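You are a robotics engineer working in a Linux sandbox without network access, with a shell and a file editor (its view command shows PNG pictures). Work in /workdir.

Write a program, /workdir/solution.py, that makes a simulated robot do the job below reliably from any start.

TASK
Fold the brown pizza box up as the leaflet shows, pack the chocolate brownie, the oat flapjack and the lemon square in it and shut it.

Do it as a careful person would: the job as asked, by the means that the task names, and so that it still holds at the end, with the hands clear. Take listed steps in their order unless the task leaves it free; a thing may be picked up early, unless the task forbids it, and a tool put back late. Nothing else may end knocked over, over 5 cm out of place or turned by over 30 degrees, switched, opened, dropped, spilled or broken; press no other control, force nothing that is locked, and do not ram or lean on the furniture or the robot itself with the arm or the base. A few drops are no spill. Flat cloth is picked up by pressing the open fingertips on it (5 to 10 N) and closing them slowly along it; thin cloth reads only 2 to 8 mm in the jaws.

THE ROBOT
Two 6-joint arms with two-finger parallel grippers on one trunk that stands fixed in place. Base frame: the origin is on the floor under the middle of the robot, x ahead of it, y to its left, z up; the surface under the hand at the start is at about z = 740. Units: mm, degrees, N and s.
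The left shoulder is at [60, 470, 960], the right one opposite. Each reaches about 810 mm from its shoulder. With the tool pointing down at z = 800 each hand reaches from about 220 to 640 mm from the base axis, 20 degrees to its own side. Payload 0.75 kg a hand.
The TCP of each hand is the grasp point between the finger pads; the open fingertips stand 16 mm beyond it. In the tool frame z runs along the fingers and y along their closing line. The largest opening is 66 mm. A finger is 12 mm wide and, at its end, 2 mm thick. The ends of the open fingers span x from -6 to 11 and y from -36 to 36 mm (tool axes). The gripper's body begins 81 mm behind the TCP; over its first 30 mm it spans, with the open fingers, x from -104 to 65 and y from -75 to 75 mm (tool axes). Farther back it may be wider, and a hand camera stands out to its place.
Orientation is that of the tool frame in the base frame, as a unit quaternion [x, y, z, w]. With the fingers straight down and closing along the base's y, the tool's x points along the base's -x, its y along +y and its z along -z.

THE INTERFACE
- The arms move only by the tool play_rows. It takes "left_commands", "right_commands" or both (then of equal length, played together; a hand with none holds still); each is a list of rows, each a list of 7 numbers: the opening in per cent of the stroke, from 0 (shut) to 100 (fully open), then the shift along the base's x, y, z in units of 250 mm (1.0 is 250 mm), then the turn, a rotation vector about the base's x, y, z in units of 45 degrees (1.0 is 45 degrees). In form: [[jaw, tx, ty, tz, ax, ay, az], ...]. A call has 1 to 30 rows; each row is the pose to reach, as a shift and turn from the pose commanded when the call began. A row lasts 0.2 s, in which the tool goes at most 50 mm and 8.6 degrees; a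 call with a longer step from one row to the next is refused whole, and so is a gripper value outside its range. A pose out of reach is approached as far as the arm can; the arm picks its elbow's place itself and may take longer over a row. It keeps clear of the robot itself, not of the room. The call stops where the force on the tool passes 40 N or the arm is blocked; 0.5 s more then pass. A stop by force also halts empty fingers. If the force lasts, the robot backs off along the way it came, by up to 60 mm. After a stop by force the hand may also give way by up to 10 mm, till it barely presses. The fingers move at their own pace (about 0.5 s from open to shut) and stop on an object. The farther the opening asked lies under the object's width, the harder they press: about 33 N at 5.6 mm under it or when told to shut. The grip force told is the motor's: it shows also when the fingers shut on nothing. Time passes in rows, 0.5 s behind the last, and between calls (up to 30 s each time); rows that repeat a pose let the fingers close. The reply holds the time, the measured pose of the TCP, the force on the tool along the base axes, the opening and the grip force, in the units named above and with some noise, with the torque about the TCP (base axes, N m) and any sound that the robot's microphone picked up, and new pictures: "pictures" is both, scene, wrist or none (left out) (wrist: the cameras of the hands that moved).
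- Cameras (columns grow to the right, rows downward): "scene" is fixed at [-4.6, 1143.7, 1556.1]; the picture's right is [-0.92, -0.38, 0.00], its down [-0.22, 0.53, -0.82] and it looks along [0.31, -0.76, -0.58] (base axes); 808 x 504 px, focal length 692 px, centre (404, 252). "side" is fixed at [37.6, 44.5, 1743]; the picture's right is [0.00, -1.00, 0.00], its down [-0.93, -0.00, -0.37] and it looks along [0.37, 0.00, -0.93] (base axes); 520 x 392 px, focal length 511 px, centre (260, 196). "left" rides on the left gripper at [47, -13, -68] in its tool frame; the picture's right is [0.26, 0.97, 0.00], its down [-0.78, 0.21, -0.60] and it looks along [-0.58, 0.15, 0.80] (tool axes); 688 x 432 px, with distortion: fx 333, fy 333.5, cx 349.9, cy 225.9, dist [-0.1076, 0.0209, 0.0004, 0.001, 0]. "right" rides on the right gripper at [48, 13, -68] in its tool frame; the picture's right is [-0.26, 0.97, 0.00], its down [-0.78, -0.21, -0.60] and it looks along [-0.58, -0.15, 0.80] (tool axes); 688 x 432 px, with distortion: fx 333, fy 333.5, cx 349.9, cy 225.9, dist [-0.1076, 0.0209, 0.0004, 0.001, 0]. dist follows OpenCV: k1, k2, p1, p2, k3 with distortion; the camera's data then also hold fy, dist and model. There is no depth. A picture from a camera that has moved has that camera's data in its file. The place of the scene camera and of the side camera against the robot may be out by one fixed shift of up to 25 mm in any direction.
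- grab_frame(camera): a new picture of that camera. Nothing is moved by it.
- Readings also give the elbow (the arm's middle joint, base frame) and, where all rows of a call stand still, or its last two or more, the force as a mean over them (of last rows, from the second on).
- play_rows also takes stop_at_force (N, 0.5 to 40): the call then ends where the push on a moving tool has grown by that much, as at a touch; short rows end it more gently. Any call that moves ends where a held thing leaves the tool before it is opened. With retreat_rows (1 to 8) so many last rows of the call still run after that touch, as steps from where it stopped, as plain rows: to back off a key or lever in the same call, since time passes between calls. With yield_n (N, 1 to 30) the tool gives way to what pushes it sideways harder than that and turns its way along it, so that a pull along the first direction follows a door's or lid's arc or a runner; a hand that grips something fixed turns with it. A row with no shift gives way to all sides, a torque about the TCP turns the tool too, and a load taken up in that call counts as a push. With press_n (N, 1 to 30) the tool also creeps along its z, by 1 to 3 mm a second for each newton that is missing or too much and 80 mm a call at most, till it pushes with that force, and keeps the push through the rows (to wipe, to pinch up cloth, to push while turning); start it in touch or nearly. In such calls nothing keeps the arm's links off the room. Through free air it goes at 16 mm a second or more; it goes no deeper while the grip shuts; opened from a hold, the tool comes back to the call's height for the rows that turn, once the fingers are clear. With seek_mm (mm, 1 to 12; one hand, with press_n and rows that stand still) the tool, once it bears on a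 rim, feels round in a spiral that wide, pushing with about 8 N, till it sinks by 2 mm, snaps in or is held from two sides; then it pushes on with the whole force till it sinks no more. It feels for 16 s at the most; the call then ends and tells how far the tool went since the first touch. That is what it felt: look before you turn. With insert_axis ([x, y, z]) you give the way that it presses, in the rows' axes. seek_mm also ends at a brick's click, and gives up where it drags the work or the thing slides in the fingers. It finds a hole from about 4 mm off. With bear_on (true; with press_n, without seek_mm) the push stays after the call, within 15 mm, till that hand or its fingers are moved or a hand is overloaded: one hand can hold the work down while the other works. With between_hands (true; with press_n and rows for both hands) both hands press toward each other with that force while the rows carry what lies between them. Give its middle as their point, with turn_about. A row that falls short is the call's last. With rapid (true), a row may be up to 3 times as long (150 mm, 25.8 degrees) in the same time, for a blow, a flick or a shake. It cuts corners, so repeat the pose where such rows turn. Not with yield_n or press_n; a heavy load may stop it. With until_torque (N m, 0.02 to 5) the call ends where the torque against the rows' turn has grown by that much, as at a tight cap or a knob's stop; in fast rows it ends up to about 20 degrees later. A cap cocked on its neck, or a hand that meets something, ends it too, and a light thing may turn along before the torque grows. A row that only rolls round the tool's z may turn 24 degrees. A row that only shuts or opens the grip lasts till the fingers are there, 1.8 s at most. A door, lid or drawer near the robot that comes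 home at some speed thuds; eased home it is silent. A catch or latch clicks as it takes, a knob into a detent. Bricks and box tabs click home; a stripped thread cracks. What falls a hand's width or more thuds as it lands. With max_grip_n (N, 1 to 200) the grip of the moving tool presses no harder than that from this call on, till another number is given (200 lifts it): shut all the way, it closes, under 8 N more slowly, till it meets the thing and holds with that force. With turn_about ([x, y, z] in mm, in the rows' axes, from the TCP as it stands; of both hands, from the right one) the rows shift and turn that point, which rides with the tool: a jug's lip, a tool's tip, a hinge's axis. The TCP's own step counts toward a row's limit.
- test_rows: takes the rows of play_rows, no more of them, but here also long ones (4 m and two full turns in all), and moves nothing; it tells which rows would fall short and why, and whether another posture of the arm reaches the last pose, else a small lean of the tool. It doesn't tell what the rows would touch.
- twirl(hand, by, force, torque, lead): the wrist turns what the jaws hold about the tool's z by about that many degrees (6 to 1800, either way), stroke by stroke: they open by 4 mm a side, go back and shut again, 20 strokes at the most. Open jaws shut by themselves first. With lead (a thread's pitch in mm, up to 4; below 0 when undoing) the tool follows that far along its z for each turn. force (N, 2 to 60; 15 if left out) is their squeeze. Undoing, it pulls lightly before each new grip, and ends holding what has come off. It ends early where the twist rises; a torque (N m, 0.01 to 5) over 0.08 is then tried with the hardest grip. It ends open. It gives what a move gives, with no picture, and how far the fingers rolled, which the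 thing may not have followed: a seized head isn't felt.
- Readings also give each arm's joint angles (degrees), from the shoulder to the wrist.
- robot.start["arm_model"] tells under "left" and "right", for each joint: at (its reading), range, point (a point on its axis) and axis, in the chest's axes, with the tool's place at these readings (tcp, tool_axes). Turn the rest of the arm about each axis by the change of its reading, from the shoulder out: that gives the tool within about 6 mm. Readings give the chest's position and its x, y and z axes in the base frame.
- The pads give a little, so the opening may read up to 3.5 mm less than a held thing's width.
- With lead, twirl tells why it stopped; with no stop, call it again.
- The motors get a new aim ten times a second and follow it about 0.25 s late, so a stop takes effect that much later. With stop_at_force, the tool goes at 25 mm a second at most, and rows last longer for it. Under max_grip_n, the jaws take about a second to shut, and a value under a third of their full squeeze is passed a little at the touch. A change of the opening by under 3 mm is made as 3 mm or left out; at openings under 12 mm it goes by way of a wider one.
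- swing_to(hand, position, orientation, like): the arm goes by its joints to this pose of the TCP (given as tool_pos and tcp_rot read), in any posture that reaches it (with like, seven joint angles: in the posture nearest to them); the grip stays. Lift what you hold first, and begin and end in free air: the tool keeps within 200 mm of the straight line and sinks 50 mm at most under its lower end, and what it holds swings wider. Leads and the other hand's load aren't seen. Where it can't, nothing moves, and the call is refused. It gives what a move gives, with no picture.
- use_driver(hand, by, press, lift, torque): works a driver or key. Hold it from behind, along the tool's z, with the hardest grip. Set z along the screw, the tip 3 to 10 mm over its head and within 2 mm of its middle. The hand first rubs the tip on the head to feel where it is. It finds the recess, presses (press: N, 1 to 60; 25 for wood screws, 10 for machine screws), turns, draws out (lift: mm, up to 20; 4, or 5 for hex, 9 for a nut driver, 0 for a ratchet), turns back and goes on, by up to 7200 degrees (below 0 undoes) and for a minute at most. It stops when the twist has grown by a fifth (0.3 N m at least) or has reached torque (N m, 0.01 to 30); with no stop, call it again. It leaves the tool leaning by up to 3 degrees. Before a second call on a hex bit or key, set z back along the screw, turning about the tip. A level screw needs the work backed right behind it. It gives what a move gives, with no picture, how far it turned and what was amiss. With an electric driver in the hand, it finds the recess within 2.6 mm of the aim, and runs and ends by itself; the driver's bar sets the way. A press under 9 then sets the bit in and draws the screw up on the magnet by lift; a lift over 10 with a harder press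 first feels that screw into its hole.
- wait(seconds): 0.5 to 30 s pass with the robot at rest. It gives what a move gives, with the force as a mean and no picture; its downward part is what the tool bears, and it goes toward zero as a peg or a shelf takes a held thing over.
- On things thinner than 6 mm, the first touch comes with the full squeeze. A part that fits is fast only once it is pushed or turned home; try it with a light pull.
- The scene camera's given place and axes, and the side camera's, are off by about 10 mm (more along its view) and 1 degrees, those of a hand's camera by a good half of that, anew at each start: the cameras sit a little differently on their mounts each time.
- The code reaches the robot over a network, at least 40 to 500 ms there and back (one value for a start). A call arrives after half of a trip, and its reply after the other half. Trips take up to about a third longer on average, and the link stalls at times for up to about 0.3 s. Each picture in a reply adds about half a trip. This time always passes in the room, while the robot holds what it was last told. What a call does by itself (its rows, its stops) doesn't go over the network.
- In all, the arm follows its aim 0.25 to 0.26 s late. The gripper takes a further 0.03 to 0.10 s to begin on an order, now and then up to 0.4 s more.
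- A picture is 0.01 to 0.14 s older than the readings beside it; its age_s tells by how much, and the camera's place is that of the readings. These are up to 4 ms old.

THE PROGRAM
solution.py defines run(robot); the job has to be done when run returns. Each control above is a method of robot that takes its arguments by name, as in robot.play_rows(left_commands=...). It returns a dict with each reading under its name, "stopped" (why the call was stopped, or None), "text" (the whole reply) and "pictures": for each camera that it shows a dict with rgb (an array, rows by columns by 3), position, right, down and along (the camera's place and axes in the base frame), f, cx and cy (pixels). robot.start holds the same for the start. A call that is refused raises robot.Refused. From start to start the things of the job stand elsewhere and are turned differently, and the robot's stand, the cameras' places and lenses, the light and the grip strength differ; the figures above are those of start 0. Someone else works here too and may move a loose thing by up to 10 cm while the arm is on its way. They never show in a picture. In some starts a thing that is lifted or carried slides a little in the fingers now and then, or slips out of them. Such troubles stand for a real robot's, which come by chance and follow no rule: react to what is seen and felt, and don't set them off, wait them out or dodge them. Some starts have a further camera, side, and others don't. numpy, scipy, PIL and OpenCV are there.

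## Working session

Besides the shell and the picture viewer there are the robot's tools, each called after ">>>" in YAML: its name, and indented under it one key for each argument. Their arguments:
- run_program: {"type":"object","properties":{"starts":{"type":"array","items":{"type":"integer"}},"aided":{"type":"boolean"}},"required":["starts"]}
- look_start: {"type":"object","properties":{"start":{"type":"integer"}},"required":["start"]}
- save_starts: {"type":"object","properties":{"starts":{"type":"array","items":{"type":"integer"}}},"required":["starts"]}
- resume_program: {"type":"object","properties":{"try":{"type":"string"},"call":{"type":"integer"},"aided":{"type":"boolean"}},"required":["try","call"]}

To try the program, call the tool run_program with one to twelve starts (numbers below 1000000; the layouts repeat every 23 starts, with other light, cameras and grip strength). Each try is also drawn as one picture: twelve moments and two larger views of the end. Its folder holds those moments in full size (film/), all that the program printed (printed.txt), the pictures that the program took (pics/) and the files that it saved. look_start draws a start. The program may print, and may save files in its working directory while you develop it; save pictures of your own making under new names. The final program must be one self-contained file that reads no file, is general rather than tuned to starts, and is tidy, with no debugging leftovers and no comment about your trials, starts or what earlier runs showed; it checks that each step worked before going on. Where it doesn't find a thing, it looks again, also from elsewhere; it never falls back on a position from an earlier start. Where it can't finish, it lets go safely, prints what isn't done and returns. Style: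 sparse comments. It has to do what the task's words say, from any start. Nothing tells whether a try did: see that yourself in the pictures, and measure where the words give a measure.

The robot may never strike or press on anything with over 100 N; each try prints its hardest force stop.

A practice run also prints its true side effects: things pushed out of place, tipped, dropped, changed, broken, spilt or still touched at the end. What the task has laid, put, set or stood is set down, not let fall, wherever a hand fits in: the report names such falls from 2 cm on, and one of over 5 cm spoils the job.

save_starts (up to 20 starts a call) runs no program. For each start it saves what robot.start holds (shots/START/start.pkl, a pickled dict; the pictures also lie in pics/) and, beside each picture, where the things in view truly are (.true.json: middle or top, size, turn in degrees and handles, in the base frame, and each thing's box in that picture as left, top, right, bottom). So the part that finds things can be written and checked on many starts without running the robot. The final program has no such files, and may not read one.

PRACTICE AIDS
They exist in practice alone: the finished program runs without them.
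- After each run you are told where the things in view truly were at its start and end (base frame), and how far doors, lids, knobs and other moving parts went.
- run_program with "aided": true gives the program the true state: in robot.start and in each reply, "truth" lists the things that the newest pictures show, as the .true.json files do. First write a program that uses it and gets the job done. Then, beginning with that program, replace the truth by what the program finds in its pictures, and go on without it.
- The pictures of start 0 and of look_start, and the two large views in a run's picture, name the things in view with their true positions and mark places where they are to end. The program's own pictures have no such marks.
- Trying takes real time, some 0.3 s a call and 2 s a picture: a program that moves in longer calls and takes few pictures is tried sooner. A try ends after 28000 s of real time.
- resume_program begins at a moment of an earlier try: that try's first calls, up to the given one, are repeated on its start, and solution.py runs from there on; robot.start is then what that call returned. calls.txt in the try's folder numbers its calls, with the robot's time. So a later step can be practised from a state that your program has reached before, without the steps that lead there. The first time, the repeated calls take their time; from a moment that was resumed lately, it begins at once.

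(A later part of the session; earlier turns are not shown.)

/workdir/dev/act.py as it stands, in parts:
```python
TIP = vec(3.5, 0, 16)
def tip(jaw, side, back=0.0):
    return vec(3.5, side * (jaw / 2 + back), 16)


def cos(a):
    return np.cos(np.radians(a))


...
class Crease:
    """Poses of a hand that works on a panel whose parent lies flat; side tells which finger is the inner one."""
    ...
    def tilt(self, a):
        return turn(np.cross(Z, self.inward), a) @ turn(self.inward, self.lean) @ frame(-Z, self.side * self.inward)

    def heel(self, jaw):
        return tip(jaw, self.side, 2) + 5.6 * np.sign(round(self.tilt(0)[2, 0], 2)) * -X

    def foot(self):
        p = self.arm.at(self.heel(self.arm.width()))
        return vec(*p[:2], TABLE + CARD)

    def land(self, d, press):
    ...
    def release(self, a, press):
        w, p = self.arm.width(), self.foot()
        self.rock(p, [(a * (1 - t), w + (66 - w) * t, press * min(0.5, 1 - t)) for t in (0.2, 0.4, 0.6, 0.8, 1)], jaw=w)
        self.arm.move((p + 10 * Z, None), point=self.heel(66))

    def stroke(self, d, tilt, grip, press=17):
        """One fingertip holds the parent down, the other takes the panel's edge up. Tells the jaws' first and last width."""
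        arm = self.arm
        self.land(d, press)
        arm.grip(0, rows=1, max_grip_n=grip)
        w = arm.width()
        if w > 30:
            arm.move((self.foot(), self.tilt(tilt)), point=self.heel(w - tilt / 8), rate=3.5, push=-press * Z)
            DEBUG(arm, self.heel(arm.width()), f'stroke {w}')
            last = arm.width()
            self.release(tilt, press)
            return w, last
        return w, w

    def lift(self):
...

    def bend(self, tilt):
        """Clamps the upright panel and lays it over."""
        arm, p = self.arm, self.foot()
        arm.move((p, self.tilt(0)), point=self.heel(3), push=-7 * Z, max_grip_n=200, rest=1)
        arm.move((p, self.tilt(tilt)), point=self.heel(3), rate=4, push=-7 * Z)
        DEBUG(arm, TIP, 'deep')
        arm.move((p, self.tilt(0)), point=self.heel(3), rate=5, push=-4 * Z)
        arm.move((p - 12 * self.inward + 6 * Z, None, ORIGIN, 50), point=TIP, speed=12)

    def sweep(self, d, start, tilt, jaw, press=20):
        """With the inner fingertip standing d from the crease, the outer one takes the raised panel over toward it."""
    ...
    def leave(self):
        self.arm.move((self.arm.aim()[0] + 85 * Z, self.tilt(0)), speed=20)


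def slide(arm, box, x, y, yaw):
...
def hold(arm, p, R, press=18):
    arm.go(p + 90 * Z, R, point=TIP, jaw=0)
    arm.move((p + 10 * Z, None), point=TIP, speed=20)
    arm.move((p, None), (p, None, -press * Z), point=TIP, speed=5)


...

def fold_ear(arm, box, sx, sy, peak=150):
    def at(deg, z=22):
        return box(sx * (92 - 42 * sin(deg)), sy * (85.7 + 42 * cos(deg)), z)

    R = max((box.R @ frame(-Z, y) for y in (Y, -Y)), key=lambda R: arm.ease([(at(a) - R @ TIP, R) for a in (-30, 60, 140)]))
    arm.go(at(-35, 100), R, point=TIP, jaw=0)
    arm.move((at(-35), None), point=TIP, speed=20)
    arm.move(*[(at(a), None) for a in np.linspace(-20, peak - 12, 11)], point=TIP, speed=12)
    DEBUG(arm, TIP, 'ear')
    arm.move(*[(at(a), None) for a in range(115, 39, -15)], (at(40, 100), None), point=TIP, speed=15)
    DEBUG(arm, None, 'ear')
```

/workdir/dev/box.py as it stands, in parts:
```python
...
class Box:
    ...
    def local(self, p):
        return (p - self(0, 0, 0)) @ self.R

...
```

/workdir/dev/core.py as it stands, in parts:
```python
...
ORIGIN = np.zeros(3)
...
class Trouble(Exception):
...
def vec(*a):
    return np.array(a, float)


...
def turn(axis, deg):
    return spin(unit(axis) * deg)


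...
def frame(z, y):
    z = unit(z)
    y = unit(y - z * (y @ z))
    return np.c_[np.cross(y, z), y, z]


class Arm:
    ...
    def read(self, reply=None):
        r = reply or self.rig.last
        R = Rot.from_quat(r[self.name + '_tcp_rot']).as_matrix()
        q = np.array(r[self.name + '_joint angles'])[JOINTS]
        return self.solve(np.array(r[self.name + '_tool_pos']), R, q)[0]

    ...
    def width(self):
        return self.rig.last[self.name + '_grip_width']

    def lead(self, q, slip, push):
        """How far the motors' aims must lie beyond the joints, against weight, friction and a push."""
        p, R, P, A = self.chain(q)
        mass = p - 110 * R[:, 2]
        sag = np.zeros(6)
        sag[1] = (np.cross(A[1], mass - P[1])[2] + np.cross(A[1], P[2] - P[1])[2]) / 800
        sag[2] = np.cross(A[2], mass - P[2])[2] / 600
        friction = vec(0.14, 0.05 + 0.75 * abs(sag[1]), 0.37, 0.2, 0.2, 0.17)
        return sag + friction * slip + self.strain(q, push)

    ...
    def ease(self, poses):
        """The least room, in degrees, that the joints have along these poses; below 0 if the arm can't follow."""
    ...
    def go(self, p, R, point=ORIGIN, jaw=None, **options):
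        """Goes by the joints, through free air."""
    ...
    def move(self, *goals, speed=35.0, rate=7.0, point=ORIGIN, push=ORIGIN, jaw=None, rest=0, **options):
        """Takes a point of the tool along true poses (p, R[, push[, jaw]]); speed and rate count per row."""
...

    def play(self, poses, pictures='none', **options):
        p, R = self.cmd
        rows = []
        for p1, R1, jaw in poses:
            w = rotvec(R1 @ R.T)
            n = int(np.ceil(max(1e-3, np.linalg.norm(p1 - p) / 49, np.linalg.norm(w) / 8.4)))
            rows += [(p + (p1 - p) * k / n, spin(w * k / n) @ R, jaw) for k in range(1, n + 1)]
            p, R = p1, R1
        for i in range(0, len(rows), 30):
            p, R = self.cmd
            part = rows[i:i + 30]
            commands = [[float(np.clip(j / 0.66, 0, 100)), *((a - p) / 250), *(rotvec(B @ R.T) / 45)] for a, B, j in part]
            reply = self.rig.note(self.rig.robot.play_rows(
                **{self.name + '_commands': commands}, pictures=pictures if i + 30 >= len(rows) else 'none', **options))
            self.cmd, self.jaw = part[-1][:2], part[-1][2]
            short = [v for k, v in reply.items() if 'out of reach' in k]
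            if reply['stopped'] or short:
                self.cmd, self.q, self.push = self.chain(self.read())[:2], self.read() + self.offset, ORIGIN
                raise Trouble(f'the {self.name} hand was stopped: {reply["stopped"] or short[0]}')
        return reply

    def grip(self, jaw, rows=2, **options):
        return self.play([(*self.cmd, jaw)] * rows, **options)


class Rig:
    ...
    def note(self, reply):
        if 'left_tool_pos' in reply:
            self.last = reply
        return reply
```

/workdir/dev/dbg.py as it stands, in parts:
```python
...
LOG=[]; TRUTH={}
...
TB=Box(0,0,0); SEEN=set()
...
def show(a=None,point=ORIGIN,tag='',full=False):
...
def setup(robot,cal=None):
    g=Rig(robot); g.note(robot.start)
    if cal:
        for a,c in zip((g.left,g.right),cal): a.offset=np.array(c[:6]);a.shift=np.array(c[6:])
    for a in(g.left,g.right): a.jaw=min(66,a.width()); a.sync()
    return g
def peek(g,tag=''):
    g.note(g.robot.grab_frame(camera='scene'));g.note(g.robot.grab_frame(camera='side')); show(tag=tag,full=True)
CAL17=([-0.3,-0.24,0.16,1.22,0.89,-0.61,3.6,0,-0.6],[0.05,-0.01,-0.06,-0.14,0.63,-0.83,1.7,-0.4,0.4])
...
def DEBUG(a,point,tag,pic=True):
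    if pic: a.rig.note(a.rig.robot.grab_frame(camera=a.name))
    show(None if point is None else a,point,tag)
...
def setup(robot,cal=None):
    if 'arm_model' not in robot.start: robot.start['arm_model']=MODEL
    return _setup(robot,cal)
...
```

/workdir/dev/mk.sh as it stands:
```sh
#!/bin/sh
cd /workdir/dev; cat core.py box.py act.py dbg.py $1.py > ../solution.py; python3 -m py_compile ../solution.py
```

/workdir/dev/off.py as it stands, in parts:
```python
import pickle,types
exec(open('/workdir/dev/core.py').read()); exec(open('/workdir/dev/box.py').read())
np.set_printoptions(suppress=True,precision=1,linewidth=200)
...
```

>>> run_program:
  starts: [17]
  aided: true

```text
start 17: the program ran to its end; ended at 237 s after 130 calls; force stops 1, the hardest at 40 N; side effects: bake box inner is still touched; bake box left side is still touched; bake box left back ear is still touched; picture: runs/018_start17/film.png
truly, at the start (base frame, mm): brown pizza box middle [465.0, 60.0, 741.0], turned -6.0 degrees; chocolate brownie middle [407.0, -283.0, 758.0], turned -52.0 degrees; brown pizza box inside top [465.0, 62.0, 743.0], turned -6.0 degrees; oat flapjack middle [476.0, -241.0, 757.0], turned -62.0 degrees; lemon square middle [544.0, -199.0, 757.0], turned -55.0 degrees; brown pizza box left side middle [357.0, 70.0, 741.0], turned to 0.0 degrees (shut 90.0, open 0.0); white serving board middle [476.0, -241.0, 744.0], turned -58.0 degrees; brown pizza box inner wall middle [449.0, -107.0, 741.0], turned to 0.0 degrees (shut 90.0, open 0.0); brown pizza box left back ear middle [368.0, 183.0, 741.0], turned to 0.0 degrees (shut 90.0, open 0.0); brown pizza box wall top middle [451.0, -80.0, 741.0], turned to -0.0 degrees (shut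 90.0, open 0.0); brown pizza box left front ear middle [346.0, -44.0, 741.0], turned to -0.0 degrees (shut 90.0, open 0.0); brown pizza box front wall middle [454.0, -53.0, 741.0], turned to -0.0 degrees (shut 90.0, open 0.0); brown pizza box back wall middle [476.0, 173.0, 741.0], turned to -0.0 degrees (shut 90.0, open 0.0); brown pizza box left lid wing middle [389.0, 293.0, 741.0], turned to 0.0 degrees (shut 90.0, open 0.0); brown pizza box right front ear middle [561.0, -65.0, 741.0], turned to -0.0 degrees (shut 90.0, open 0.0); brown pizza box lid middle [486.0, 280.0, 741.0], turned to 0.0 degrees (shut 90.0, open 0.0)
truly, at the end (base frame, mm): brown pizza box middle [447.0, 135.0, 741.0], turned -17.0 degrees; chocolate brownie middle [407.0, -283.0, 758.0], turned -52.0 degrees; brown pizza box inside top [447.0, 136.0, 743.0], turned -17.0 degrees; oat flapjack middle [476.0, -241.0, 757.0], turned -62.0 degrees; lemon square middle [544.0, -199.0, 757.0], turned -55.0 degrees; brown pizza box left back ear middle [385.0, 271.0, 760.0], turned to -1.0 degrees (shut 90.0, open 0.0); brown pizza box inner wall middle [398.0, -26.0, 741.0], turned to 0.2 degrees (shut 90.0, open 0.0); brown pizza box wall top middle [406.0, 0.0, 742.0], turned to -0.2 degrees (shut 90.0, open 0.0); brown pizza box right front ear middle [503.0, -2.0, 764.0], turned to 0.3 degrees (shut 90.0, open 0.0); brown pizza box front wall middle [414.0, 26.0, 742.0], turned to 0.0 degrees (shut 90.0, open 0.0); brown pizza box left side middle [352.0, 163.0, 761.0], turned to 52.7 degrees (shut 90.0, open 0.0); brown pizza box back wall middle [480.0, 243.0, 742.0], turned to 0.0 degrees (shut 90.0, open 0.0); brown pizza box left lid wing middle [418.0, 378.0, 742.0], turned to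 0.1 degrees (shut 90.0, open 0.0); brown pizza box left front ear middle [348.0, 69.0, 778.0], turned to 77.4 degrees (shut 90.0, open 0.0); brown pizza box right side middle [536.0, 108.0, 764.0], turned to 66.7 degrees (shut 90.0, open 0.0); brown pizza box lid middle [511.0, 347.0, 742.0], turned to -0.0 degrees (shut 90.0, open 0.0)
truly, parts that move: brown pizza box left side turns from 90 (shut) to 0 (open) degrees: 0 at the start, 0 to 131.1 on the way, 52.7 at the end; brown pizza box inner wall turns from 90 (shut) to 0 (open) degrees: 0 at the start, -0.1 to 1.2 on the way, 0.2 at the end; brown pizza box left back ear turns from 90 (shut) to 0 (open) degrees: 0 at the start, -1.4 to 0 on the way, -1 at the end; brown pizza box wall top turns from 90 (shut) to 0 (open) degrees: -0 at the start, -0.2 to 0.6 on the way, -0.2 at the end; brown pizza box left front ear turns from 90 (shut) to 0 (open) degrees: -0 at the start, -0.2 to 153.3 on the way, 77.4 at the end; brown pizza box front wall turns from 90 (shut) to 0 (open) degrees: -0 at the start, -2.4 to 0.3 on the way, 0 at the end; brown pizza box back wall turns from 90 (shut) to 0 (open) degrees: -0 at the start, -0 to 0.5 on the way, 0 at the end; brown pizza box left lid wing turns from 90 (shut) to 0 (open) degrees: 0 at the start, 0 to 0.1 on the way, 0.1 at the end
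 l[-28 104  81] F[-1  1 -6] w66/0 box 379,194,-5
left side 23 40 0 -1
rest
stroke 58.4 l[-71  41   3] F[-2  2 10] w35/0 box 373,196,-5
rest box 376,195,-5
stroke 57.8 l[-72  40   3] F[-7  3 21] w54/7 box 375,195,-5 LS=37
rest box 376,194,-5 LS=13
stroke 54.8 l[-77  41   3] F[-8  4 24] w46/5 LS=62
rest box 379,194,-5 LS=28
stroke 57.8 l[-75  39   3] F[-7  2 14] w37/4 box 381,194,-5 LS=86
rest box 385,193,-5 LS=42
shut l[-81  41   3] F[ 5  1 18] w2/17 box 379,194,-5 LS=85
deep l[-81  41   5] F[-4  2 13] w2/32 box 377,193,-5 LS=131
right side 22 40 0 -1
rest LS=68
stroke 60.4 l[70 42  3] F[ 1 -3 11] w45/0 box 380,192,-5 RS=6
rest box 379,193,-5
stroke 58.1 l[85 42  4] F[1 0 4] w16/0 box 372,195,-5 RS=17
rest box 372,194,-5 RS=14
stroke 58.4 l[84 39  3] F[ 6 -2 13] w43/10 box 363,196,-4 RS=56
rest RS=26
stroke 56.8 l[82 40  3] F[ 2 -1 16] w39/9 box 353,198,-4 LS=67 RS=68
rest RS=33
shut l[74 38  3] F[-8  2 25] w12/9 box 361,196,-4 RS=80
deep l[82 38  5] F[ 2 -1 10] w2/33 box 356,197,-4 RS=130
 box 354,199,-4 LS=67 RS=67
 box 379,140,1 LS=68 RS=67
hold r[  51 -168    3] F[ 0  0 24] w0/26 box 380,142,1
ear l[-68 -63  20] F[ 7 -9 -4] w0/18 box 389,146,-3 LS=61 LFE=153
ear LS=60 LFE=78
TROUBLE the left hand was stopped: stopped in row 12 (left hand): the force on the tool passed its limit at 40 N (the readings are from after the stop); the commanded pose is now the measured one
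```

```bash
cd /workdir; ls runs/018_start17/film; tail -12 runs/018_start17/calls.txt; python3 - <<'EOF'
import pickle,numpy as np
L=pickle.load(open('runs/018_start17/log.pkl','rb'))
for r in L[-7:]:
    if 'left_tool_pos' in r: print(r['t'],r['left_tool_pos'],r['left_force'],r['left_joint angles'],r['right_tool_pos'],r['right_force'])
EOF
```

```text
00_0s.png
01_19s.png
02_34s.png
03_60s.png
04_78s.png
05_94s.png
06_122s.png
07_137s.png
08_164s.png
09_194s.png
10_210s.png
11_237s.png
119 213.9 s play_rows
120 216.4 s play_rows
121 216.4 s grab_frame
122 219.7 s play_rows
123 221.1 s play_rows
124 223.9 s play_rows
125 224.0 s grab_frame
126 227.3 s play_rows
127 227.3 s grab_frame
128 232.6 s play_rows
129 234.0 s play_rows
130 236.9 s play_rows
223.9 [313.3, 84.1, 775.1] [6.8, -9.5, -4.0] [57.1, 36.7, 0.0, 92.7, -1.1, 49.8, -121.3] [437.9, -32.7, 755.8] [-2.0, -1.4, 23.4]
227.3 [312.3, 28.3, 851.5] [-1.2, 0.5, -5.6] [60.7, 37.3, 0.0, 74.6, -1.1, 67.8, -118.2] [438.0, -32.7, 755.7] [-3.2, -1.7, 23.4]
232.6 [283.6, 269.4, 854.3] [5.6, -6.2, -0.9] [42.5, 3.2, 0.0, 129.1, -1.2, 47.0, 39.8] [438.0, -32.7, 755.7] [-1.7, -1.7, 24.1]
234.0 [277.0, 273.3, 777.2] [-4.2, 3.5, 10.7] [42.5, 15.6, 0.0, 133.1, -0.8, 31.6, 39.8] [438.6, -33.9, 755.6] [-1.7, -2.3, 24.8]
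236.9 [355.9, 256.2, 776.4] [2.6, -1.0, 4.6] [36.8, 25.3, 0.0, 114.8, -2.6, 42.7, 40.1] [451.3, -46.9, 756.2] [-2.7, -3.9, 5.3]
```

View /workdir/runs/018_start17/film.png

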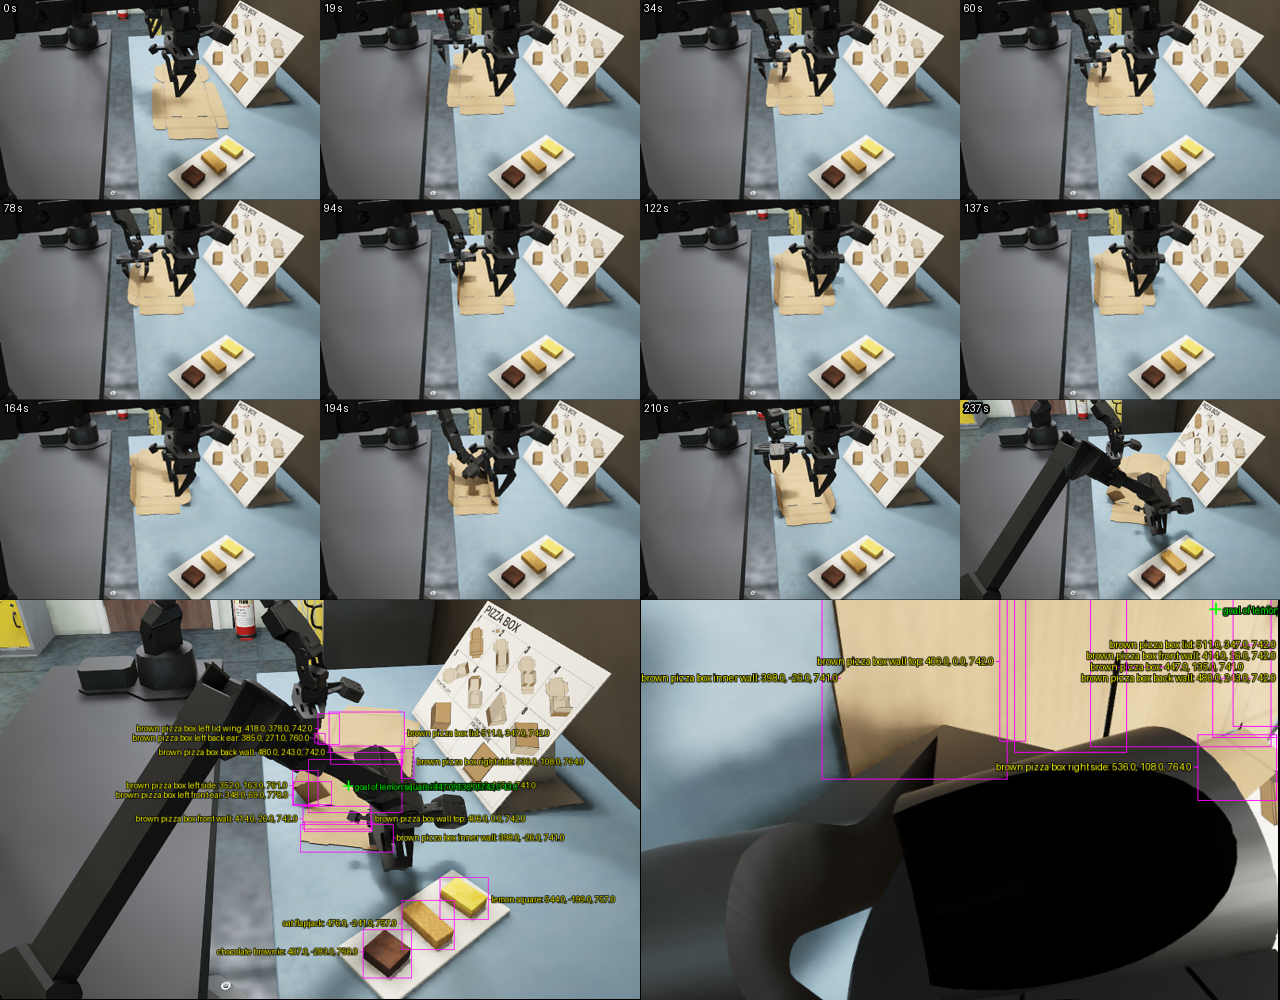

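```bash
cd /workdir; python3 - <<'EOF'
import pickle,numpy as np
L=pickle.load(open('runs/018_start17/log.pkl','rb'))
for i,r in enumerate(L):
    if i>108 and i<122: print(i,r.get('t'),r.get('left_tool_pos'),r.get('right_tool_pos'),list(r.get('pictures',{})))
s=open('dev/act.py').read()
s=s[:s.index('def fold_ear')]+'''def fold_ear(arm, box, sx, sy, peak=150, lean=3, down=4):
    hinge = box(sx * 84, sy * 85.7, 0)

    def pose(deg, out=0, z=22, lean=lean):
        Q = box.R @ turn(X, sy * lean) @ turn(Y, sx * 5) @ turn(Z, sx * sy * deg)
        return hinge + Q @ vec(sx * out, sy * 34, z), Q @ frame(-Z, side * X)

    ranked = []
    for side in (1, -1):
        ranked.append((arm.ease([pose(a) for a in np.linspace(0, peak, 6)]), side))
    room, side = max(ranked)
    print('ear', ranked)
    arm.go(*pose(0, 10, 90, 0), point=TIP, jaw=40)
    arm.move(pose(0, 10, lean=0), point=TIP, speed=15)
    arm.move((*pose(0, lean=0), ORIGIN, 0), point=TIP, speed=3, max_grip_n=200, rest=2)
    arm.move(*[pose(a) for a in np.linspace(0, peak, 21)], point=TIP, push=-down * Z)
    DEBUG(arm, TIP, 'ear')
    arm.move(*[pose(a) for a in np.linspace(peak, 82, 10)], point=TIP)
    arm.move((*pose(82), ORIGIN, 30), point=TIP, rest=2)
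    arm.move(pose(82, z=90), point=TIP, speed=15)
    DEBUG(arm, None, 'ear')
'''
open('dev/act.py','w').write(s)
EOF
sed -n 108,121p runs/018_start17/calls.txt
cat > dev/e14.py <<'EOF'
@guard
def run(robot):
    g=setup(robot,CAL17); L,R=g.left,g.right; peek(g)
    for sx,sy in((-1,-1),(-1,1),(1,1),(1,-1)): fold_ear(L,TB,sx,sy)
    peek(g)
    c=Crease(L,TB,'top',(0,),54); c.lift(); c.release(0,10); DEBUG(L,None,'rest')
    c.sweep(24,40,40,22); c.leave(); peek(g)
EOF
dev/mk.sh e14
```

```text
109 None None None ['side']
110 201.9 [261.9, 198.9, 843.7] [365.3, -200.5, 1004.3] []
111 203.7 [258.1, 199.9, 769.4] [365.3, -200.5, 1004.3] []
112 205.5 [269.3, 200.0, 769.0] [365.3, -200.5, 1004.3] []
113 207.1 [294.8, 135.3, 768.7] [365.3, -200.5, 1004.3] []
114 208.3 [285.7, 134.6, 766.6] [365.3, -200.5, 1004.3] []
115 209.9 [285.2, 134.4, 852.5] [365.3, -200.5, 1004.3] []
116 None None None ['scene']
117 None None None ['side']
118 212.3 [285.4, 134.0, 853.4] [436.5, -33.0, 843.7] []
119 213.9 [285.5, 133.6, 853.9] [436.3, -34.0, 763.1] []
120 216.4 [285.6, 133.2, 854.8] [438.1, -33.8, 755.6] []
121 None None None ['right']
108 199.5 s grab_frame
109 199.6 s grab_frame
110 201.9 s play_rows
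111 203.7 s play_rows
112 205.5 s play_rows
113 207.1 s play_rows
114 208.3 s play_rows
115 209.9 s play_rows
116 210.0 s grab_frame
117 210.1 s grab_frame
118 212.3 s play_rows
119 213.9 s play_rows
120 216.4 s play_rows
121 216.4 s grab_frame
```

>>> resume_program:
  try: "018_start17"
  call: 115
  aided: true

```text
start 17: the program ran to its end; ended at 284 s after 34 calls; force stops 0; side effects: none; picture: runs/019_start17/film.png
truly, at the start (base frame, mm): brown pizza box middle [465.0, 60.0, 741.0], turned -6.0 degrees; chocolate brownie middle [407.0, -283.0, 758.0], turned -52.0 degrees; brown pizza box inside top [465.0, 62.0, 743.0], turned -6.0 degrees; oat flapjack middle [476.0, -241.0, 757.0], turned -62.0 degrees; lemon square middle [544.0, -199.0, 757.0], turned -55.0 degrees; brown pizza box left side middle [357.0, 70.0, 741.0], turned to 0.0 degrees (shut 90.0, open 0.0); white serving board middle [476.0, -241.0, 744.0], turned -58.0 degrees; brown pizza box inner wall middle [449.0, -107.0, 741.0], turned to 0.0 degrees (shut 90.0, open 0.0); brown pizza box left back ear middle [368.0, 183.0, 741.0], turned to 0.0 degrees (shut 90.0, open 0.0); brown pizza box wall top middle [451.0, -80.0, 741.0], turned to -0.0 degrees (shut 90.0, open 0.0); brown pizza box left front ear middle [346.0, -44.0, 741.0], turned to -0.0 degrees (shut 90.0, open 0.0); brown pizza box front wall middle [454.0, -53.0, 741.0], turned to -0.0 degrees (shut 90.0, open 0.0); brown pizza box back wall middle [476.0, 173.0, 741.0], turned to -0.0 degrees (shut 90.0, open 0.0); brown pizza box left lid wing middle [389.0, 293.0, 741.0], turned to 0.0 degrees (shut 90.0, open 0.0); brown pizza box right front ear middle [561.0, -65.0, 741.0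], turned to -0.0 degrees (shut 90.0, open 0.0); brown pizza box lid middle [486.0, 280.0, 741.0], turned to 0.0 degrees (shut 90.0, open 0.0)
truly, at the end (base frame, mm): brown pizza box middle [380.0, 141.0, 742.0], turned 15.0 degrees; chocolate brownie middle [407.0, -283.0, 758.0], turned -52.0 degrees; brown pizza box inside top [379.0, 143.0, 743.0], turned 15.0 degrees; oat flapjack middle [476.0, -241.0, 757.0], turned -62.0 degrees; lemon square middle [544.0, -199.0, 757.0], turned -55.0 degrees; brown pizza box right back ear middle [422.0, 248.0, 774.0], turned to 75.9 degrees (shut 90.0, open 0.0); brown pizza box back wall middle [350.0, 251.0, 742.0], turned to -0.1 degrees (shut 90.0, open 0.0); brown pizza box right side middle [470.0, 166.0, 764.0], turned to 67.5 degrees (shut 90.0, open 0.0); brown pizza box left back ear middle [290.0, 212.0, 774.0], turned to 77.4 degrees (shut 90.0, open 0.0); brown pizza box right lid wing middle [416.0, 384.0, 742.0], turned to 0.1 degrees (shut 90.0, open 0.0); brown pizza box lid middle [322.0, 355.0, 741.0], turned to 0.1 degrees (shut 90.0, open 0.0); brown pizza box left side middle [290.0, 117.0, 764.0], turned to 68.1 degrees (shut 90.0, open 0.0); brown pizza box right front ear middle [500.0, 55.0, 764.0], turned to 0.3 degrees (shut 90.0, open 0.0); brown pizza box left front ear middle [340.0, 34.0, 774.0], turned to 76.0 degrees (shut 90.0, open 0.0); brown pizza box front wall middle [409.0, 32.0, 742.0], turned to 0.2 degrees (shut 90.0, open 0.0); brown pizza box left lid wing middle [226.0, 332.0, 742.0], turned to 0.1 degrees (shut 90.0, open 0.0)
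truly, parts that move: brown pizza box left side turns from 90 (shut) to 0 (open) degrees: 0 at the start, 0 to 131.1 on the way, 68.1 at the end; brown pizza box inner wall turns from 90 (shut) to 0 (open) degrees: 0 at the start, -0.1 to 0 on the way, 0 at the end; brown pizza box left back ear turns from 90 (shut) to 0 (open) degrees: 0 at the start, -0.8 to 144.4 on the way, 77.4 at the end; brown pizza box wall top turns from 90 (shut) to 0 (open) degrees: -0 at the start, -0.1 to -0 on the way, 0 at the end; brown pizza box left front ear turns from 90 (shut) to 0 (open) degrees: -0 at the start, -0.8 to 143.5 on the way, 76 at the end; brown pizza box front wall turns from 90 (shut) to 0 (open) degrees: -0 at the start, -0 to 1.1 on the way, 0.2 at the end; brown pizza box back wall turns from 90 (shut) to 0 (open) degrees: -0 at the start, -1.3 to 1.8 on the way, -0.1 at the end; brown pizza box left lid wing turns from 90 (shut) to 0 (open) degrees: 0 at the start, 0 to 0.1 on the way, 0.1 at the end
 box 379,140,1 LS=68 RS=67
ear [(np.float64(23.95651152038804), 1), (-1, -1)]
ear l[-68 -62  22] F[ 3 -8  1] w2/33 box 372,152,6 LS=83 LFE=144
ear box 367,156,10 LS=68 LFE=76
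ear [(np.float64(3.4490101991072493), 1), (np.float64(10.584194748091505), -1)]
ear l[-64  55  23] F[-3  6 15] w2/33 box 361,154,8 LS=88 LBE=144
ear box 364,150,7 LS=68 LBE=78
ear [(np.float64(27.94092744416175), 1), (-1, -1)]
ear l[64 54 21] F[-6  9  8] w2/12 box 374,146,12 RS=82 RBE=143
ear box 380,141,15 RS=68 RBE=76
ear [(-1, 1), (-1, -1)]
TROUBLE the left hand cannot reach [509.  52. 829.]
```

```bash
cd /workdir; tail -2 runs/019_start17/calls.txt
cat > dev/e15.py <<'EOF'
@guard
def run(robot):
    g=setup(robot,CAL17); L,R=g.left,g.right; peek(g)
    slide(L,TB,380,200,0); peek(g)
    fold_ear(L,TB,1,-1)
    c=Crease(L,TB,'top',(0,),54); c.lift(); c.release(0,10); DEBUG(L,None,'rest')
    c.sweep(24,40,40,22); c.leave(); peek(g)
EOF
dev/mk.sh e15
```

```text
148 284.1 s play_rows
149 284.2 s grab_frame
```

>>> resume_program:
  try: "019_start17"
  call: 149
  aided: true

```text
start 17: the program ran to its end; ended at 469 s after 102 calls; force stops 0; side effects: none; picture: runs/020_start17/film.png
truly, at the start (base frame, mm): brown pizza box middle [465.0, 60.0, 741.0], turned -6.0 degrees; chocolate brownie middle [407.0, -283.0, 758.0], turned -52.0 degrees; brown pizza box inside top [465.0, 62.0, 743.0], turned -6.0 degrees; oat flapjack middle [476.0, -241.0, 757.0], turned -62.0 degrees; lemon square middle [544.0, -199.0, 757.0], turned -55.0 degrees; brown pizza box left side middle [357.0, 70.0, 741.0], turned to 0.0 degrees (shut 90.0, open 0.0); white serving board middle [476.0, -241.0, 744.0], turned -58.0 degrees; brown pizza box inner wall middle [449.0, -107.0, 741.0], turned to 0.0 degrees (shut 90.0, open 0.0); brown pizza box left back ear middle [368.0, 183.0, 741.0], turned to 0.0 degrees (shut 90.0, open 0.0);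 brown pizza box wall top middle [451.0, -80.0, 741.0], turned to -0.0 degrees (shut 90.0, open 0.0); brown pizza box left front ear middle [346.0, -44.0, 741.0], turned to -0.0 degrees (shut 90.0, open 0.0); brown pizza box front wall middle [454.0, -53.0, 741.0], turned to -0.0 degrees (shut 90.0, open 0.0); brown pizza box back wall middle [476.0, 173.0, 741.0], turned to -0.0 degrees (shut 90.0, open 0.0); brown pizza box left lid wing middle [389.0, 293.0, 741.0], turned to 0.0 degrees (shut 90.0, open 0.0); brown pizza box right front ear middle [561.0, -65.0, 741.0], turned to -0.0 degrees (shut 90.0, open 0.0); brown pizza box lid middle [486.0, 280.0, 741.0], turned to 0.0 degrees (shut 90.0, open 0.0)
truly, at the end (base frame, mm): brown pizza box middle [411.0, 245.0, 742.0], turned -24.0 degrees; chocolate brownie middle [407.0, -283.0, 758.0], turned -52.0 degrees; brown pizza box inside top [411.0, 246.0, 743.0], turned -24.0 degrees; oat flapjack middle [476.0, -241.0, 757.0], turned -62.0 degrees; lemon square middle [544.0, -199.0, 757.0], turned -55.0 degrees; brown pizza box right front ear middle [433.0, 130.0, 774.0], turned to 72.1 degrees (shut 90.0, open 0.0); brown pizza box wall top middle [353.0, 116.0, 742.0], turned to 8.8 degrees (shut 90.0, open 0.0); brown pizza box inner wall middle [342.0, 92.0, 746.0], turned to -0.4 degrees (shut 90.0, open 0.0); brown pizza box front wall middle [364.0, 141.0, 741.0], turned to 0.0 degrees (shut 90.0, open 0.0); brown pizza box left front ear middle [311.0, 187.0, 774.0], turned to 75.5 degrees (shut 90.0, open 0.0); brown pizza box right side middle [496.0, 206.0, 764.0], turned to 67.5 degrees (shut 90.0, open 0.0); brown pizza box left side middle [326.0, 283.0, 764.0], turned to 68.0 degrees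 (shut 90.0, open 0.0); brown pizza box right back ear middle [512.0, 300.0, 774.0], turned to 75.1 degrees (shut 90.0, open 0.0); brown pizza box left back ear middle [386.0, 357.0, 774.0], turned to 76.6 degrees (shut 90.0, open 0.0); brown pizza box back wall middle [457.0, 348.0, 742.0], turned to -0.0 degrees (shut 90.0, open 0.0); white serving board middle [476.0, -241.0, 744.0], turned -58.0 degrees
truly, parts that move: brown pizza box left side turns from 90 (shut) to 0 (open) degrees: 0 at the start, 0 to 89.8 on the way, 68 at the end; brown pizza box inner wall turns from 90 (shut) to 0 (open) degrees: 0 at the start, -1.2 to 15.5 on the way, -0.4 at the end; brown pizza box left back ear turns from 90 (shut) to 0 (open) degrees: 0 at the start, -0.8 to 144.4 on the way, 76.6 at the end; brown pizza box wall top turns from 90 (shut) to 0 (open) degrees: -0 at the start, -0 to 32.5 on the way, 8.8 at the end; brown pizza box left front ear turns from 90 (shut) to 0 (open) degrees: -0 at the start, -0.8 to 143.5 on the way, 75.5 at the end; brown pizza box front wall turns from 90 (shut) to 0 (open) degrees: -0 at the start, -0.1 to 1.1 on the way, 0 at the end; brown pizza box back wall turns from 90 (shut) to 0 (open) degrees: -0 at the start, -1.3 to 1.8 on the way, -0 at the end; brown pizza box left lid wing turns from 90 (shut) to 0 (open) degrees: 0 at the start, 0 to 0.1 on the way, 0.1 at the end
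 box 380,141,15 LS=68 RS=68 LFE=76 LBE=77 RBE=76
 box 381,198,0 LS=68 RS=67 LFE=76 LBE=77 RBE=76
ear [(-1, 1), (np.float64(8.958119441178056), -1)]
ear l[ 65 -66  22] F[-12   4  10] w2/33 box 397,218,-12 RS=82 RFE=136
ear box 416,229,-22 RS=68 RFE=72
top 24 0 0 1
rest
stroke 60.1 l[  -1 -134    3] F[ 5 -2  6] w42/0 box 415,228,-22 WT=1 IW=-1
rest box 415,229,-22
stroke 58.7 l[   3 -139    3] F[ 5 -4  7] w48/0 box 415,232,-23
rest box 415,233,-23
stroke 60.7 l[  -1 -135    3] F[ 5 -3  6] w48/0 box 415,234,-23 WT=3
rest box 415,236,-23
stroke 59.4 l[   0 -137    3] F[ 6 -3  8] w50/0 box 414,236,-23
rest box 414,237,-23
stroke 58.7 l[   0 -139    3] F[ 1 -1  6] w34/0 box 413,237,-23
rest box 413,239,-23
stroke 58.7 l[   2 -136    3] F[ 3 -1  6] w36/0 box 411,241,-24 WT=4
rest box 411,243,-23
stroke 59.1 l[   1 -137    3] F[ 6 -3  7] w44/0 box 412,246,-24
rest box 412,247,-24
stroke 59.1 l[  -1 -138    3] F[ 7 -5 18] w49/10 box 411,244,-24 WT=32 IW=16
rest box 412,245,-24 WT=11 IW=-0
swept l[   0 -110    3] F[ 1 -1 24] w22/0 box 411,243,-24 WT=9
 box 411,245,-24 LS=68 RS=68 WT=9 LFE=76 RFE=72 LBE=77 RBE=75
```

```bash
cd /workdir; sed -n 150,178p runs/020_start17/calls.txt | tr '\n' ';'
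cat > dev/e16.py <<'EOF'
@guard
def run(robot):
    g=setup(robot,CAL17); L,R=g.left,g.right; peek(g)
    c=Crease(L,TB,'top',(0,),54)
    for rate,grip,press,lat,rapid in((3.5,11,17,0,0),(8,11,17,0,0),(8,15,20,5,0),(3.5,15,20,5,0),(8,19,22,7,0),(8,15,20,0,0)):
        out=[]
        for k in range(3):
            L.rig.note(robot.grab_frame(camera='left'))
            c.land(59-54*cos(TB.angle['top']),press)
            F=-press*Z+lat*c.inward
            if lat: L.move((c.foot(),None),point=c.heel(66),push=F)
            L.grip(0,rows=1,max_grip_n=grip); w=L.width(); f0=g.last['left_grasp_force']; y0=TB.local(c.foot())[1]
            L.move((c.foot(),c.tilt(24)),point=c.heel(w-1),rate=rate,push=F,pictures='wrist')
            out.append(f"{w:.1f}/{f0:.0f}->{L.width():.1f}/{g.last['left_grasp_force']:.0f} y{y0:.0f},{TB.local(c.foot())[1]:.0f} a{TB.angle['top']+TB.angle['inner']:.0f}")
            c.release(24,press)
        print(rate,grip,press,lat,out)
    show(full=True)
EOF
dev/mk.sh e16
```

```text
150 285.1 s swing_to;151 285.9 s swing_to;152 286.0 s grab_frame;153 286.2 s grab_frame;154 290.4 s play_rows;155 292.2 s play_rows;156 294.0 s play_rows;157 295.8 s play_rows;158 297.0 s play_rows;159 298.6 s play_rows;160 298.7 s grab_frame;161 298.9 s grab_frame;162 304.3 s play_rows;163 305.9 s play_rows;164 307.7 s play_rows;165 314.4 s play_rows;166 317.5 s play_rows;167 317.6 s grab_frame;168 322.2 s play_rows;169 323.6 s play_rows;170 325.2 s play_rows;171 325.3 s grab_frame;172 327.1 s play_rows;173 327.1 s grab_frame;174 328.8 s play_rows;175 331.0 s play_rows;176 331.8 s play_rows;177 337.4 s play_rows;178 340.1 s play_rows;
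```

>>> resume_program:
  try: "020_start17"
  call: 171
  aided: true

```text
start 17: the program ran to its end; ended at 612 s after 150 calls; force stops 0; side effects: none; picture: runs/021_start17/film.png
truly, at the start (base frame, mm): brown pizza box middle [465.0, 60.0, 741.0], turned -6.0 degrees; chocolate brownie middle [407.0, -283.0, 758.0], turned -52.0 degrees; brown pizza box inside top [465.0, 62.0, 743.0], turned -6.0 degrees; oat flapjack middle [476.0, -241.0, 757.0], turned -62.0 degrees; lemon square middle [544.0, -199.0, 757.0], turned -55.0 degrees; brown pizza box left side middle [357.0, 70.0, 741.0], turned to 0.0 degrees (shut 90.0, open 0.0); white serving board middle [476.0, -241.0, 744.0], turned -58.0 degrees; brown pizza box inner wall middle [449.0, -107.0, 741.0], turned to 0.0 degrees (shut 90.0, open 0.0); brown pizza box left back ear middle [368.0, 183.0, 741.0], turned to 0.0 degrees (shut 90.0, open 0.0); brown pizza box wall top middle [451.0, -80.0, 741.0], turned to -0.0 degrees (shut 90.0, open 0.0); brown pizza box left front ear middle [346.0, -44.0, 741.0], turned to -0.0 degrees (shut 90.0, open 0.0); brown pizza box front wall middle [454.0, -53.0, 741.0], turned to -0.0 degrees (shut 90.0, open 0.0); brown pizza box back wall middle [476.0, 173.0, 741.0], turned to -0.0 degrees (shut 90.0, open 0.0); brown pizza box left lid wing middle [389.0, 293.0, 741.0], turned to 0.0 degrees (shut 90.0, open 0.0); brown pizza box right front ear middle [561.0, -65.0, 741.0], turned to -0.0 degrees (shut 90.0, open 0.0); brown pizza box lid middle [486.0, 280.0, 741.0], turned to 0.0 degrees (shut 90.0, open 0.0)
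truly, at the end (base frame, mm): brown pizza box middle [462.0, 353.0, 742.0], turned -21.0 degrees; chocolate brownie middle [407.0, -283.0, 758.0], turned -52.0 degrees; brown pizza box inside top [462.0, 354.0, 743.0], turned -21.0 degrees; oat flapjack middle [476.0, -241.0, 757.0], turned -62.0 degrees; lemon square middle [544.0, -199.0, 757.0], turned -55.0 degrees; brown pizza box inner wall middle [402.0, 196.0, 745.0], turned to 7.4 degrees (shut 90.0, open 0.0); brown pizza box wall top middle [412.0, 221.0, 742.0], turned to 1.2 degrees (shut 90.0, open 0.0); brown pizza box front wall middle [421.0, 247.0, 742.0], turned to -0.2 degrees (shut 90.0, open 0.0); brown pizza box right front ear middle [491.0, 240.0, 774.0], turned to 71.3 degrees (shut 90.0, open 0.0); brown pizza box left front ear middle [366.0, 289.0, 774.0], turned to 74.4 degrees (shut 90.0, open 0.0); brown pizza box right side middle [549.0, 319.0, 764.0], turned to 67.3 degrees (shut 90.0, open 0.0); brown pizza box left side middle [374.0, 385.0, 764.0], turned to 67.8 degrees (shut 90.0, open 0.0); brown pizza box left back ear middle [430.0, 463.0, 774.0], turned to 75.8 degrees (shut 90.0, open 0.0); brown pizza box right back ear middle [559.0, 415.0, 774.0], turned to 74.3 degrees (shut 90.0, open 0.0); brown pizza box back wall middle [502.0, 458.0, 742.0], turned to 0.0 degrees (shut 90.0, open 0.0); white serving board middle [476.0, -241.0, 744.0], turned -58.0 degrees
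truly, parts that move: brown pizza box left side turns from 90 (shut) to 0 (open) degrees: 0 at the start, 0 to 88.8 on the way, 67.8 at the end; brown pizza box inner wall turns from 90 (shut) to 0 (open) degrees: 0 at the start, -1.1 to 24.8 on the way, 7.4 at the end; brown pizza box left back ear turns from 90 (shut) to 0 (open) degrees: 0 at the start, 0 to 77.4 on the way, 75.8 at the end; brown pizza box wall top turns from 90 (shut) to 0 (open) degrees: -0 at the start, -0 to 16.8 on the way, 1.2 at the end; brown pizza box left front ear turns from 90 (shut) to 0 (open) degrees: -0 at the start, -0 to 76 on the way, 74.4 at the end; brown pizza box front wall turns from 90 (shut) to 0 (open) degrees: -0 at the start, -0.6 to 0.9 on the way, -0.2 at the end; brown pizza box back wall turns from 90 (shut) to 0 (open) degrees: -0 at the start, -1.1 to 0.1 on the way, 0 at the end; brown pizza box left lid wing turns from 90 (shut) to 0 (open) degrees: 0 at the start, 0 to 0.1 on the way, 0.1 at the end
 box 416,229,-22 LS=68 RS=68 LFE=76 RFE=72 LBE=77 RBE=76
top 24 0 0 1
3.5 11 17 0 ['60.1/9->42.2/0 y-129,-133 a0', '60.4/9->51.2/0 y-129,-135 a0', '58.7/9->40.9/0 y-131,-135 a0']
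8 11 17 0 ['59.1/9->55.1/4 y-130,-132 a30', '58.7/8->52.5/0 y-130,-135 a3', '58.4/9->51.2/0 y-131,-136 a0']
8 15 20 5 ['60.4/12->40.6/0 y-128,-133 a2', '58.7/16->43.6/14 y-131,-145 a26', '60.1/13->36.3/0 y-129,-139 a1']
3.5 15 20 5 ['58.1/14->42.9/16 y-131,-145 a27', '59.7/13->43.2/9 y-130,-145 a27', '61.4/12->43.2/16 y-127,-145 a28']
8 19 22 7 ['60.1/18->42.9/16 y-129,-145 a28', '59.1/18->42.9/19 y-129,-145 a30', '59.7/19->42.9/19 y-129,-145 a32']
8 15 20 0 ['58.4/13->48.2/15 y-130,-139 a35', '56.8/13->47.9/16 y-132,-139 a35', '57.4/16->48.2/14 y-131,-139 a36']
 box 462,353,-21 LS=68 RS=67 WT=1 IW=7 LFE=74 RFE=71 LBE=76 RBE=74
```

```bash
cd /workdir; python3 - <<'EOF'
s=open('dev/act.py').read()
a=s.index('    def stroke('); b=s.index('    def bend(')
s=s[:a]+'''    def lift(self, press=20):
        """One fingertip holds the parent down, the other takes the panel's edge up, till the jaws can shut it upright."""
        arm, strokes = self.arm, 0
        for _ in range(9):
            DEBUG(arm, None, 'rest')
            self.land(min(18, 59 - self.length * cos(min(30, 12 * strokes))), press)
            arm.grip(0, rows=1, max_grip_n=15)
            w = arm.width()
            if w < 30 and strokes:
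                DEBUG(arm, self.heel(w), 'shut')
                return
            if w > 30:
                arm.move((self.foot(), self.tilt(38)), point=self.heel(w - 6), rate=8, push=-press * Z, rest=1)
                DEBUG(arm, self.heel(arm.width()), f'stroke {w}')
                strokes += strokes > 0 or arm.width() > 30 and arm.squeeze() > 6
            self.release(38 * (w > 30), press)
        raise Trouble(f'the {self.name} does not come up')

'''+s[b:]
s+='''

def roll(g, box):
    L, R = g.left, g.right
    hold(L, box(20, 48, 3), box.R @ turn(X, -30) @ frame(-Z, Y), 20)
    DEBUG(L, TIP, 'hold')

    def pose(u, z, lean, jaw):
        Q = box.R @ turn(X, lean) @ frame(-Z, Y)
        return box(-10, u - 89, z) - Q @ tip(jaw, -1), Q, ORIGIN, jaw

    R.go(*pose(-120, 60, 40, 66)[:2], jaw=66)
    R.move(pose(-76, 5, 40, 66), pose(-66, 3, 40, 66), speed=12, max_grip_n=200)
    for part in ([(-50, 3, 40, 66), (-38, 14, 40, 66)], [(-25, 28, 40, 66), (-12, 40, 40, 66)], [(2, 44, 40, 66)], [(2, 44, 35, 40)],
                 [(2, 38, 20, 36)], [(2, 25, 5, 28)], [(0, 18, -4, 20)], [(0, 18, -4, 4)]):
        R.move(*[pose(*p) for p in part], speed=3, rate=3, rest=1)
        DEBUG(R, tip(R.width(), -1), 'roll')
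'''
open('dev/act.py','w').write(s)
s=open('dev/core.py').read()
s=s.replace("""    def lead(""","""    def squeeze(self):
        return self.rig.last[self.name + '_grasp_force']

    def lead(""")
open('dev/core.py','w').write(s)
s=open('dev/dbg.py').read()
s=s.replace("    s=tag\n","    s=f'{len(LOG)-1} {tag}'\n")
open('dev/dbg.py','w').write(s)
EOF
cat > dev/e17.py <<'EOF'
@guard
def run(robot):
    g=setup(robot,CAL17); L,R=g.left,g.right; peek(g)
    c=Crease(L,TB,'top',(0,),54); c.lift(); c.release(0,10); c.leave(); peek(g)
    slide(L,TB,370,130,0); peek(g)
    roll(g,TB); peek(g)
EOF
dev/mk.sh e17
```

```text
(no output)
```

>>> resume_program:
  try: "020_start17"
  call: 171
  aided: true

```text
start 17: the program ran to its end; ended at 471 s after 77 calls; force stops 0; side effects: none; picture: runs/022_start17/film.png
truly, at the start (base frame, mm): brown pizza box middle [465.0, 60.0, 741.0], turned -6.0 degrees; chocolate brownie middle [407.0, -283.0, 758.0], turned -52.0 degrees; brown pizza box inside top [465.0, 62.0, 743.0], turned -6.0 degrees; oat flapjack middle [476.0, -241.0, 757.0], turned -62.0 degrees; lemon square middle [544.0, -199.0, 757.0], turned -55.0 degrees; brown pizza box left side middle [357.0, 70.0, 741.0], turned to 0.0 degrees (shut 90.0, open 0.0); white serving board middle [476.0, -241.0, 744.0], turned -58.0 degrees; brown pizza box inner wall middle [449.0, -107.0, 741.0], turned to 0.0 degrees (shut 90.0, open 0.0); brown pizza box left back ear middle [368.0, 183.0, 741.0], turned to 0.0 degrees (shut 90.0, open 0.0); brown pizza box wall top middle [451.0, -80.0, 741.0], turned to -0.0 degrees (shut 90.0, open 0.0); brown pizza box left front ear middle [346.0, -44.0, 741.0], turned to -0.0 degrees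 (shut 90.0, open 0.0); brown pizza box front wall middle [454.0, -53.0, 741.0], turned to -0.0 degrees (shut 90.0, open 0.0); brown pizza box back wall middle [476.0, 173.0, 741.0], turned to -0.0 degrees (shut 90.0, open 0.0); brown pizza box left lid wing middle [389.0, 293.0, 741.0], turned to 0.0 degrees (shut 90.0, open 0.0); brown pizza box right front ear middle [561.0, -65.0, 741.0], turned to -0.0 degrees (shut 90.0, open 0.0); brown pizza box lid middle [486.0, 280.0, 741.0], turned to 0.0 degrees (shut 90.0, open 0.0)
truly, at the end (base frame, mm): brown pizza box middle [389.0, 217.0, 742.0], turned -23.0 degrees; chocolate brownie middle [407.0, -283.0, 758.0], turned -52.0 degrees; brown pizza box inside top [389.0, 219.0, 743.0], turned -23.0 degrees; oat flapjack middle [476.0, -241.0, 757.0], turned -62.0 degrees; lemon square middle [544.0, -199.0, 757.0], turned -55.0 degrees; brown pizza box inner wall middle [323.0, 63.0, 742.0], turned to 0.0 degrees (shut 90.0, open 0.0); brown pizza box wall top middle [334.0, 88.0, 742.0], turned to 0.4 degrees (shut 90.0, open 0.0); brown pizza box front wall middle [344.0, 113.0, 742.0], turned to -0.0 degrees (shut 90.0, open 0.0); brown pizza box right front ear middle [414.0, 104.0, 774.0], turned to 71.9 degrees (shut 90.0, open 0.0); brown pizza box left front ear middle [291.0, 158.0, 774.0], turned to 75.2 degrees (shut 90.0, open 0.0); brown pizza box right side middle [475.0, 181.0, 764.0], turned to 67.4 degrees (shut 90.0, open 0.0); brown pizza box left side middle [303.0, 254.0, 764.0], turned to 67.9 degrees (shut 90.0, open 0.0); brown pizza box right back ear middle [489.0, 276.0, 774.0], turned to 74.9 degrees (shut 90.0, open 0.0); brown pizza box left back ear middle [361.0, 329.0, 774.0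], turned to 76.4 degrees (shut 90.0, open 0.0); brown pizza box back wall middle [433.0, 322.0, 742.0], turned to 0.0 degrees (shut 90.0, open 0.0); white serving board middle [476.0, -241.0, 744.0], turned -58.0 degrees
truly, parts that move: brown pizza box left side turns from 90 (shut) to 0 (open) degrees: 0 at the start, 0 to 68 on the way, 67.9 at the end; brown pizza box inner wall turns from 90 (shut) to 0 (open) degrees: 0 at the start, -0.3 to 0 on the way, 0 at the end; brown pizza box left back ear turns from 90 (shut) to 0 (open) degrees: 0 at the start, 0 to 77.1 on the way, 76.4 at the end; brown pizza box wall top turns from 90 (shut) to 0 (open) degrees: -0 at the start, -0 to 0.4 on the way, 0.4 at the end; brown pizza box left front ear turns from 90 (shut) to 0 (open) degrees: -0 at the start, -0 to 75.9 on the way, 75.2 at the end; brown pizza box front wall turns from 90 (shut) to 0 (open) degrees: -0 at the start, -0.1 to 0.3 on the way, -0 at the end; brown pizza box back wall turns from 90 (shut) to 0 (open) degrees: -0 at the start, -0 to -0 on the way, 0 at the end; brown pizza box left lid wing turns from 90 (shut) to 0 (open) degrees: 0 at the start, 0 to 0 on the way, 0 at the end
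4  box 416,229,-22 LS=68 RS=68 LFE=76 RFE=72 LBE=77 RBE=76
top 24 0 0 1
6 rest
11 stroke 60.1 l[  -2 -138    3] F[4 0 6] w0/26 box 411,225,-22
14 rest box 412,230,-22
19 stroke 60.4 l[   0 -134    3] F[ 7  0 13] w20/0 box 410,227,-22
22 rest box 410,228,-22
27 stroke 58.4 l[   1 -136    3] F[4 0 8] w0/25 box 404,222,-23
30 rest box 405,224,-22
35 stroke 57.8 l[  -2 -137    3] F[ 6  0 13] w20/0 box 404,221,-22
38 rest box 404,222,-22
43 stroke 57.8 l[   3 -136    3] F[4 1 8] w0/26 box 400,219,-23
46 rest box 401,222,-23
51 stroke 59.7 l[  -1 -135    3] F[ 3  0 16] w25/0 box 399,220,-23
54 rest box 399,221,-23
59 stroke 58.7 l[  -2 -139    3] F[3 0 9] w0/26 box 394,216,-23
62 rest box 395,220,-23
67 stroke 61.1 l[   1 -135    3] F[ 5 -1 10] w14/0 box 391,217,-23
70 rest box 392,219,-23
75 stroke 59.7 l[   1 -134    3] F[ 7 -2 11] w20/0 box 388,215,-23
TROUBLE the top does not come up
```

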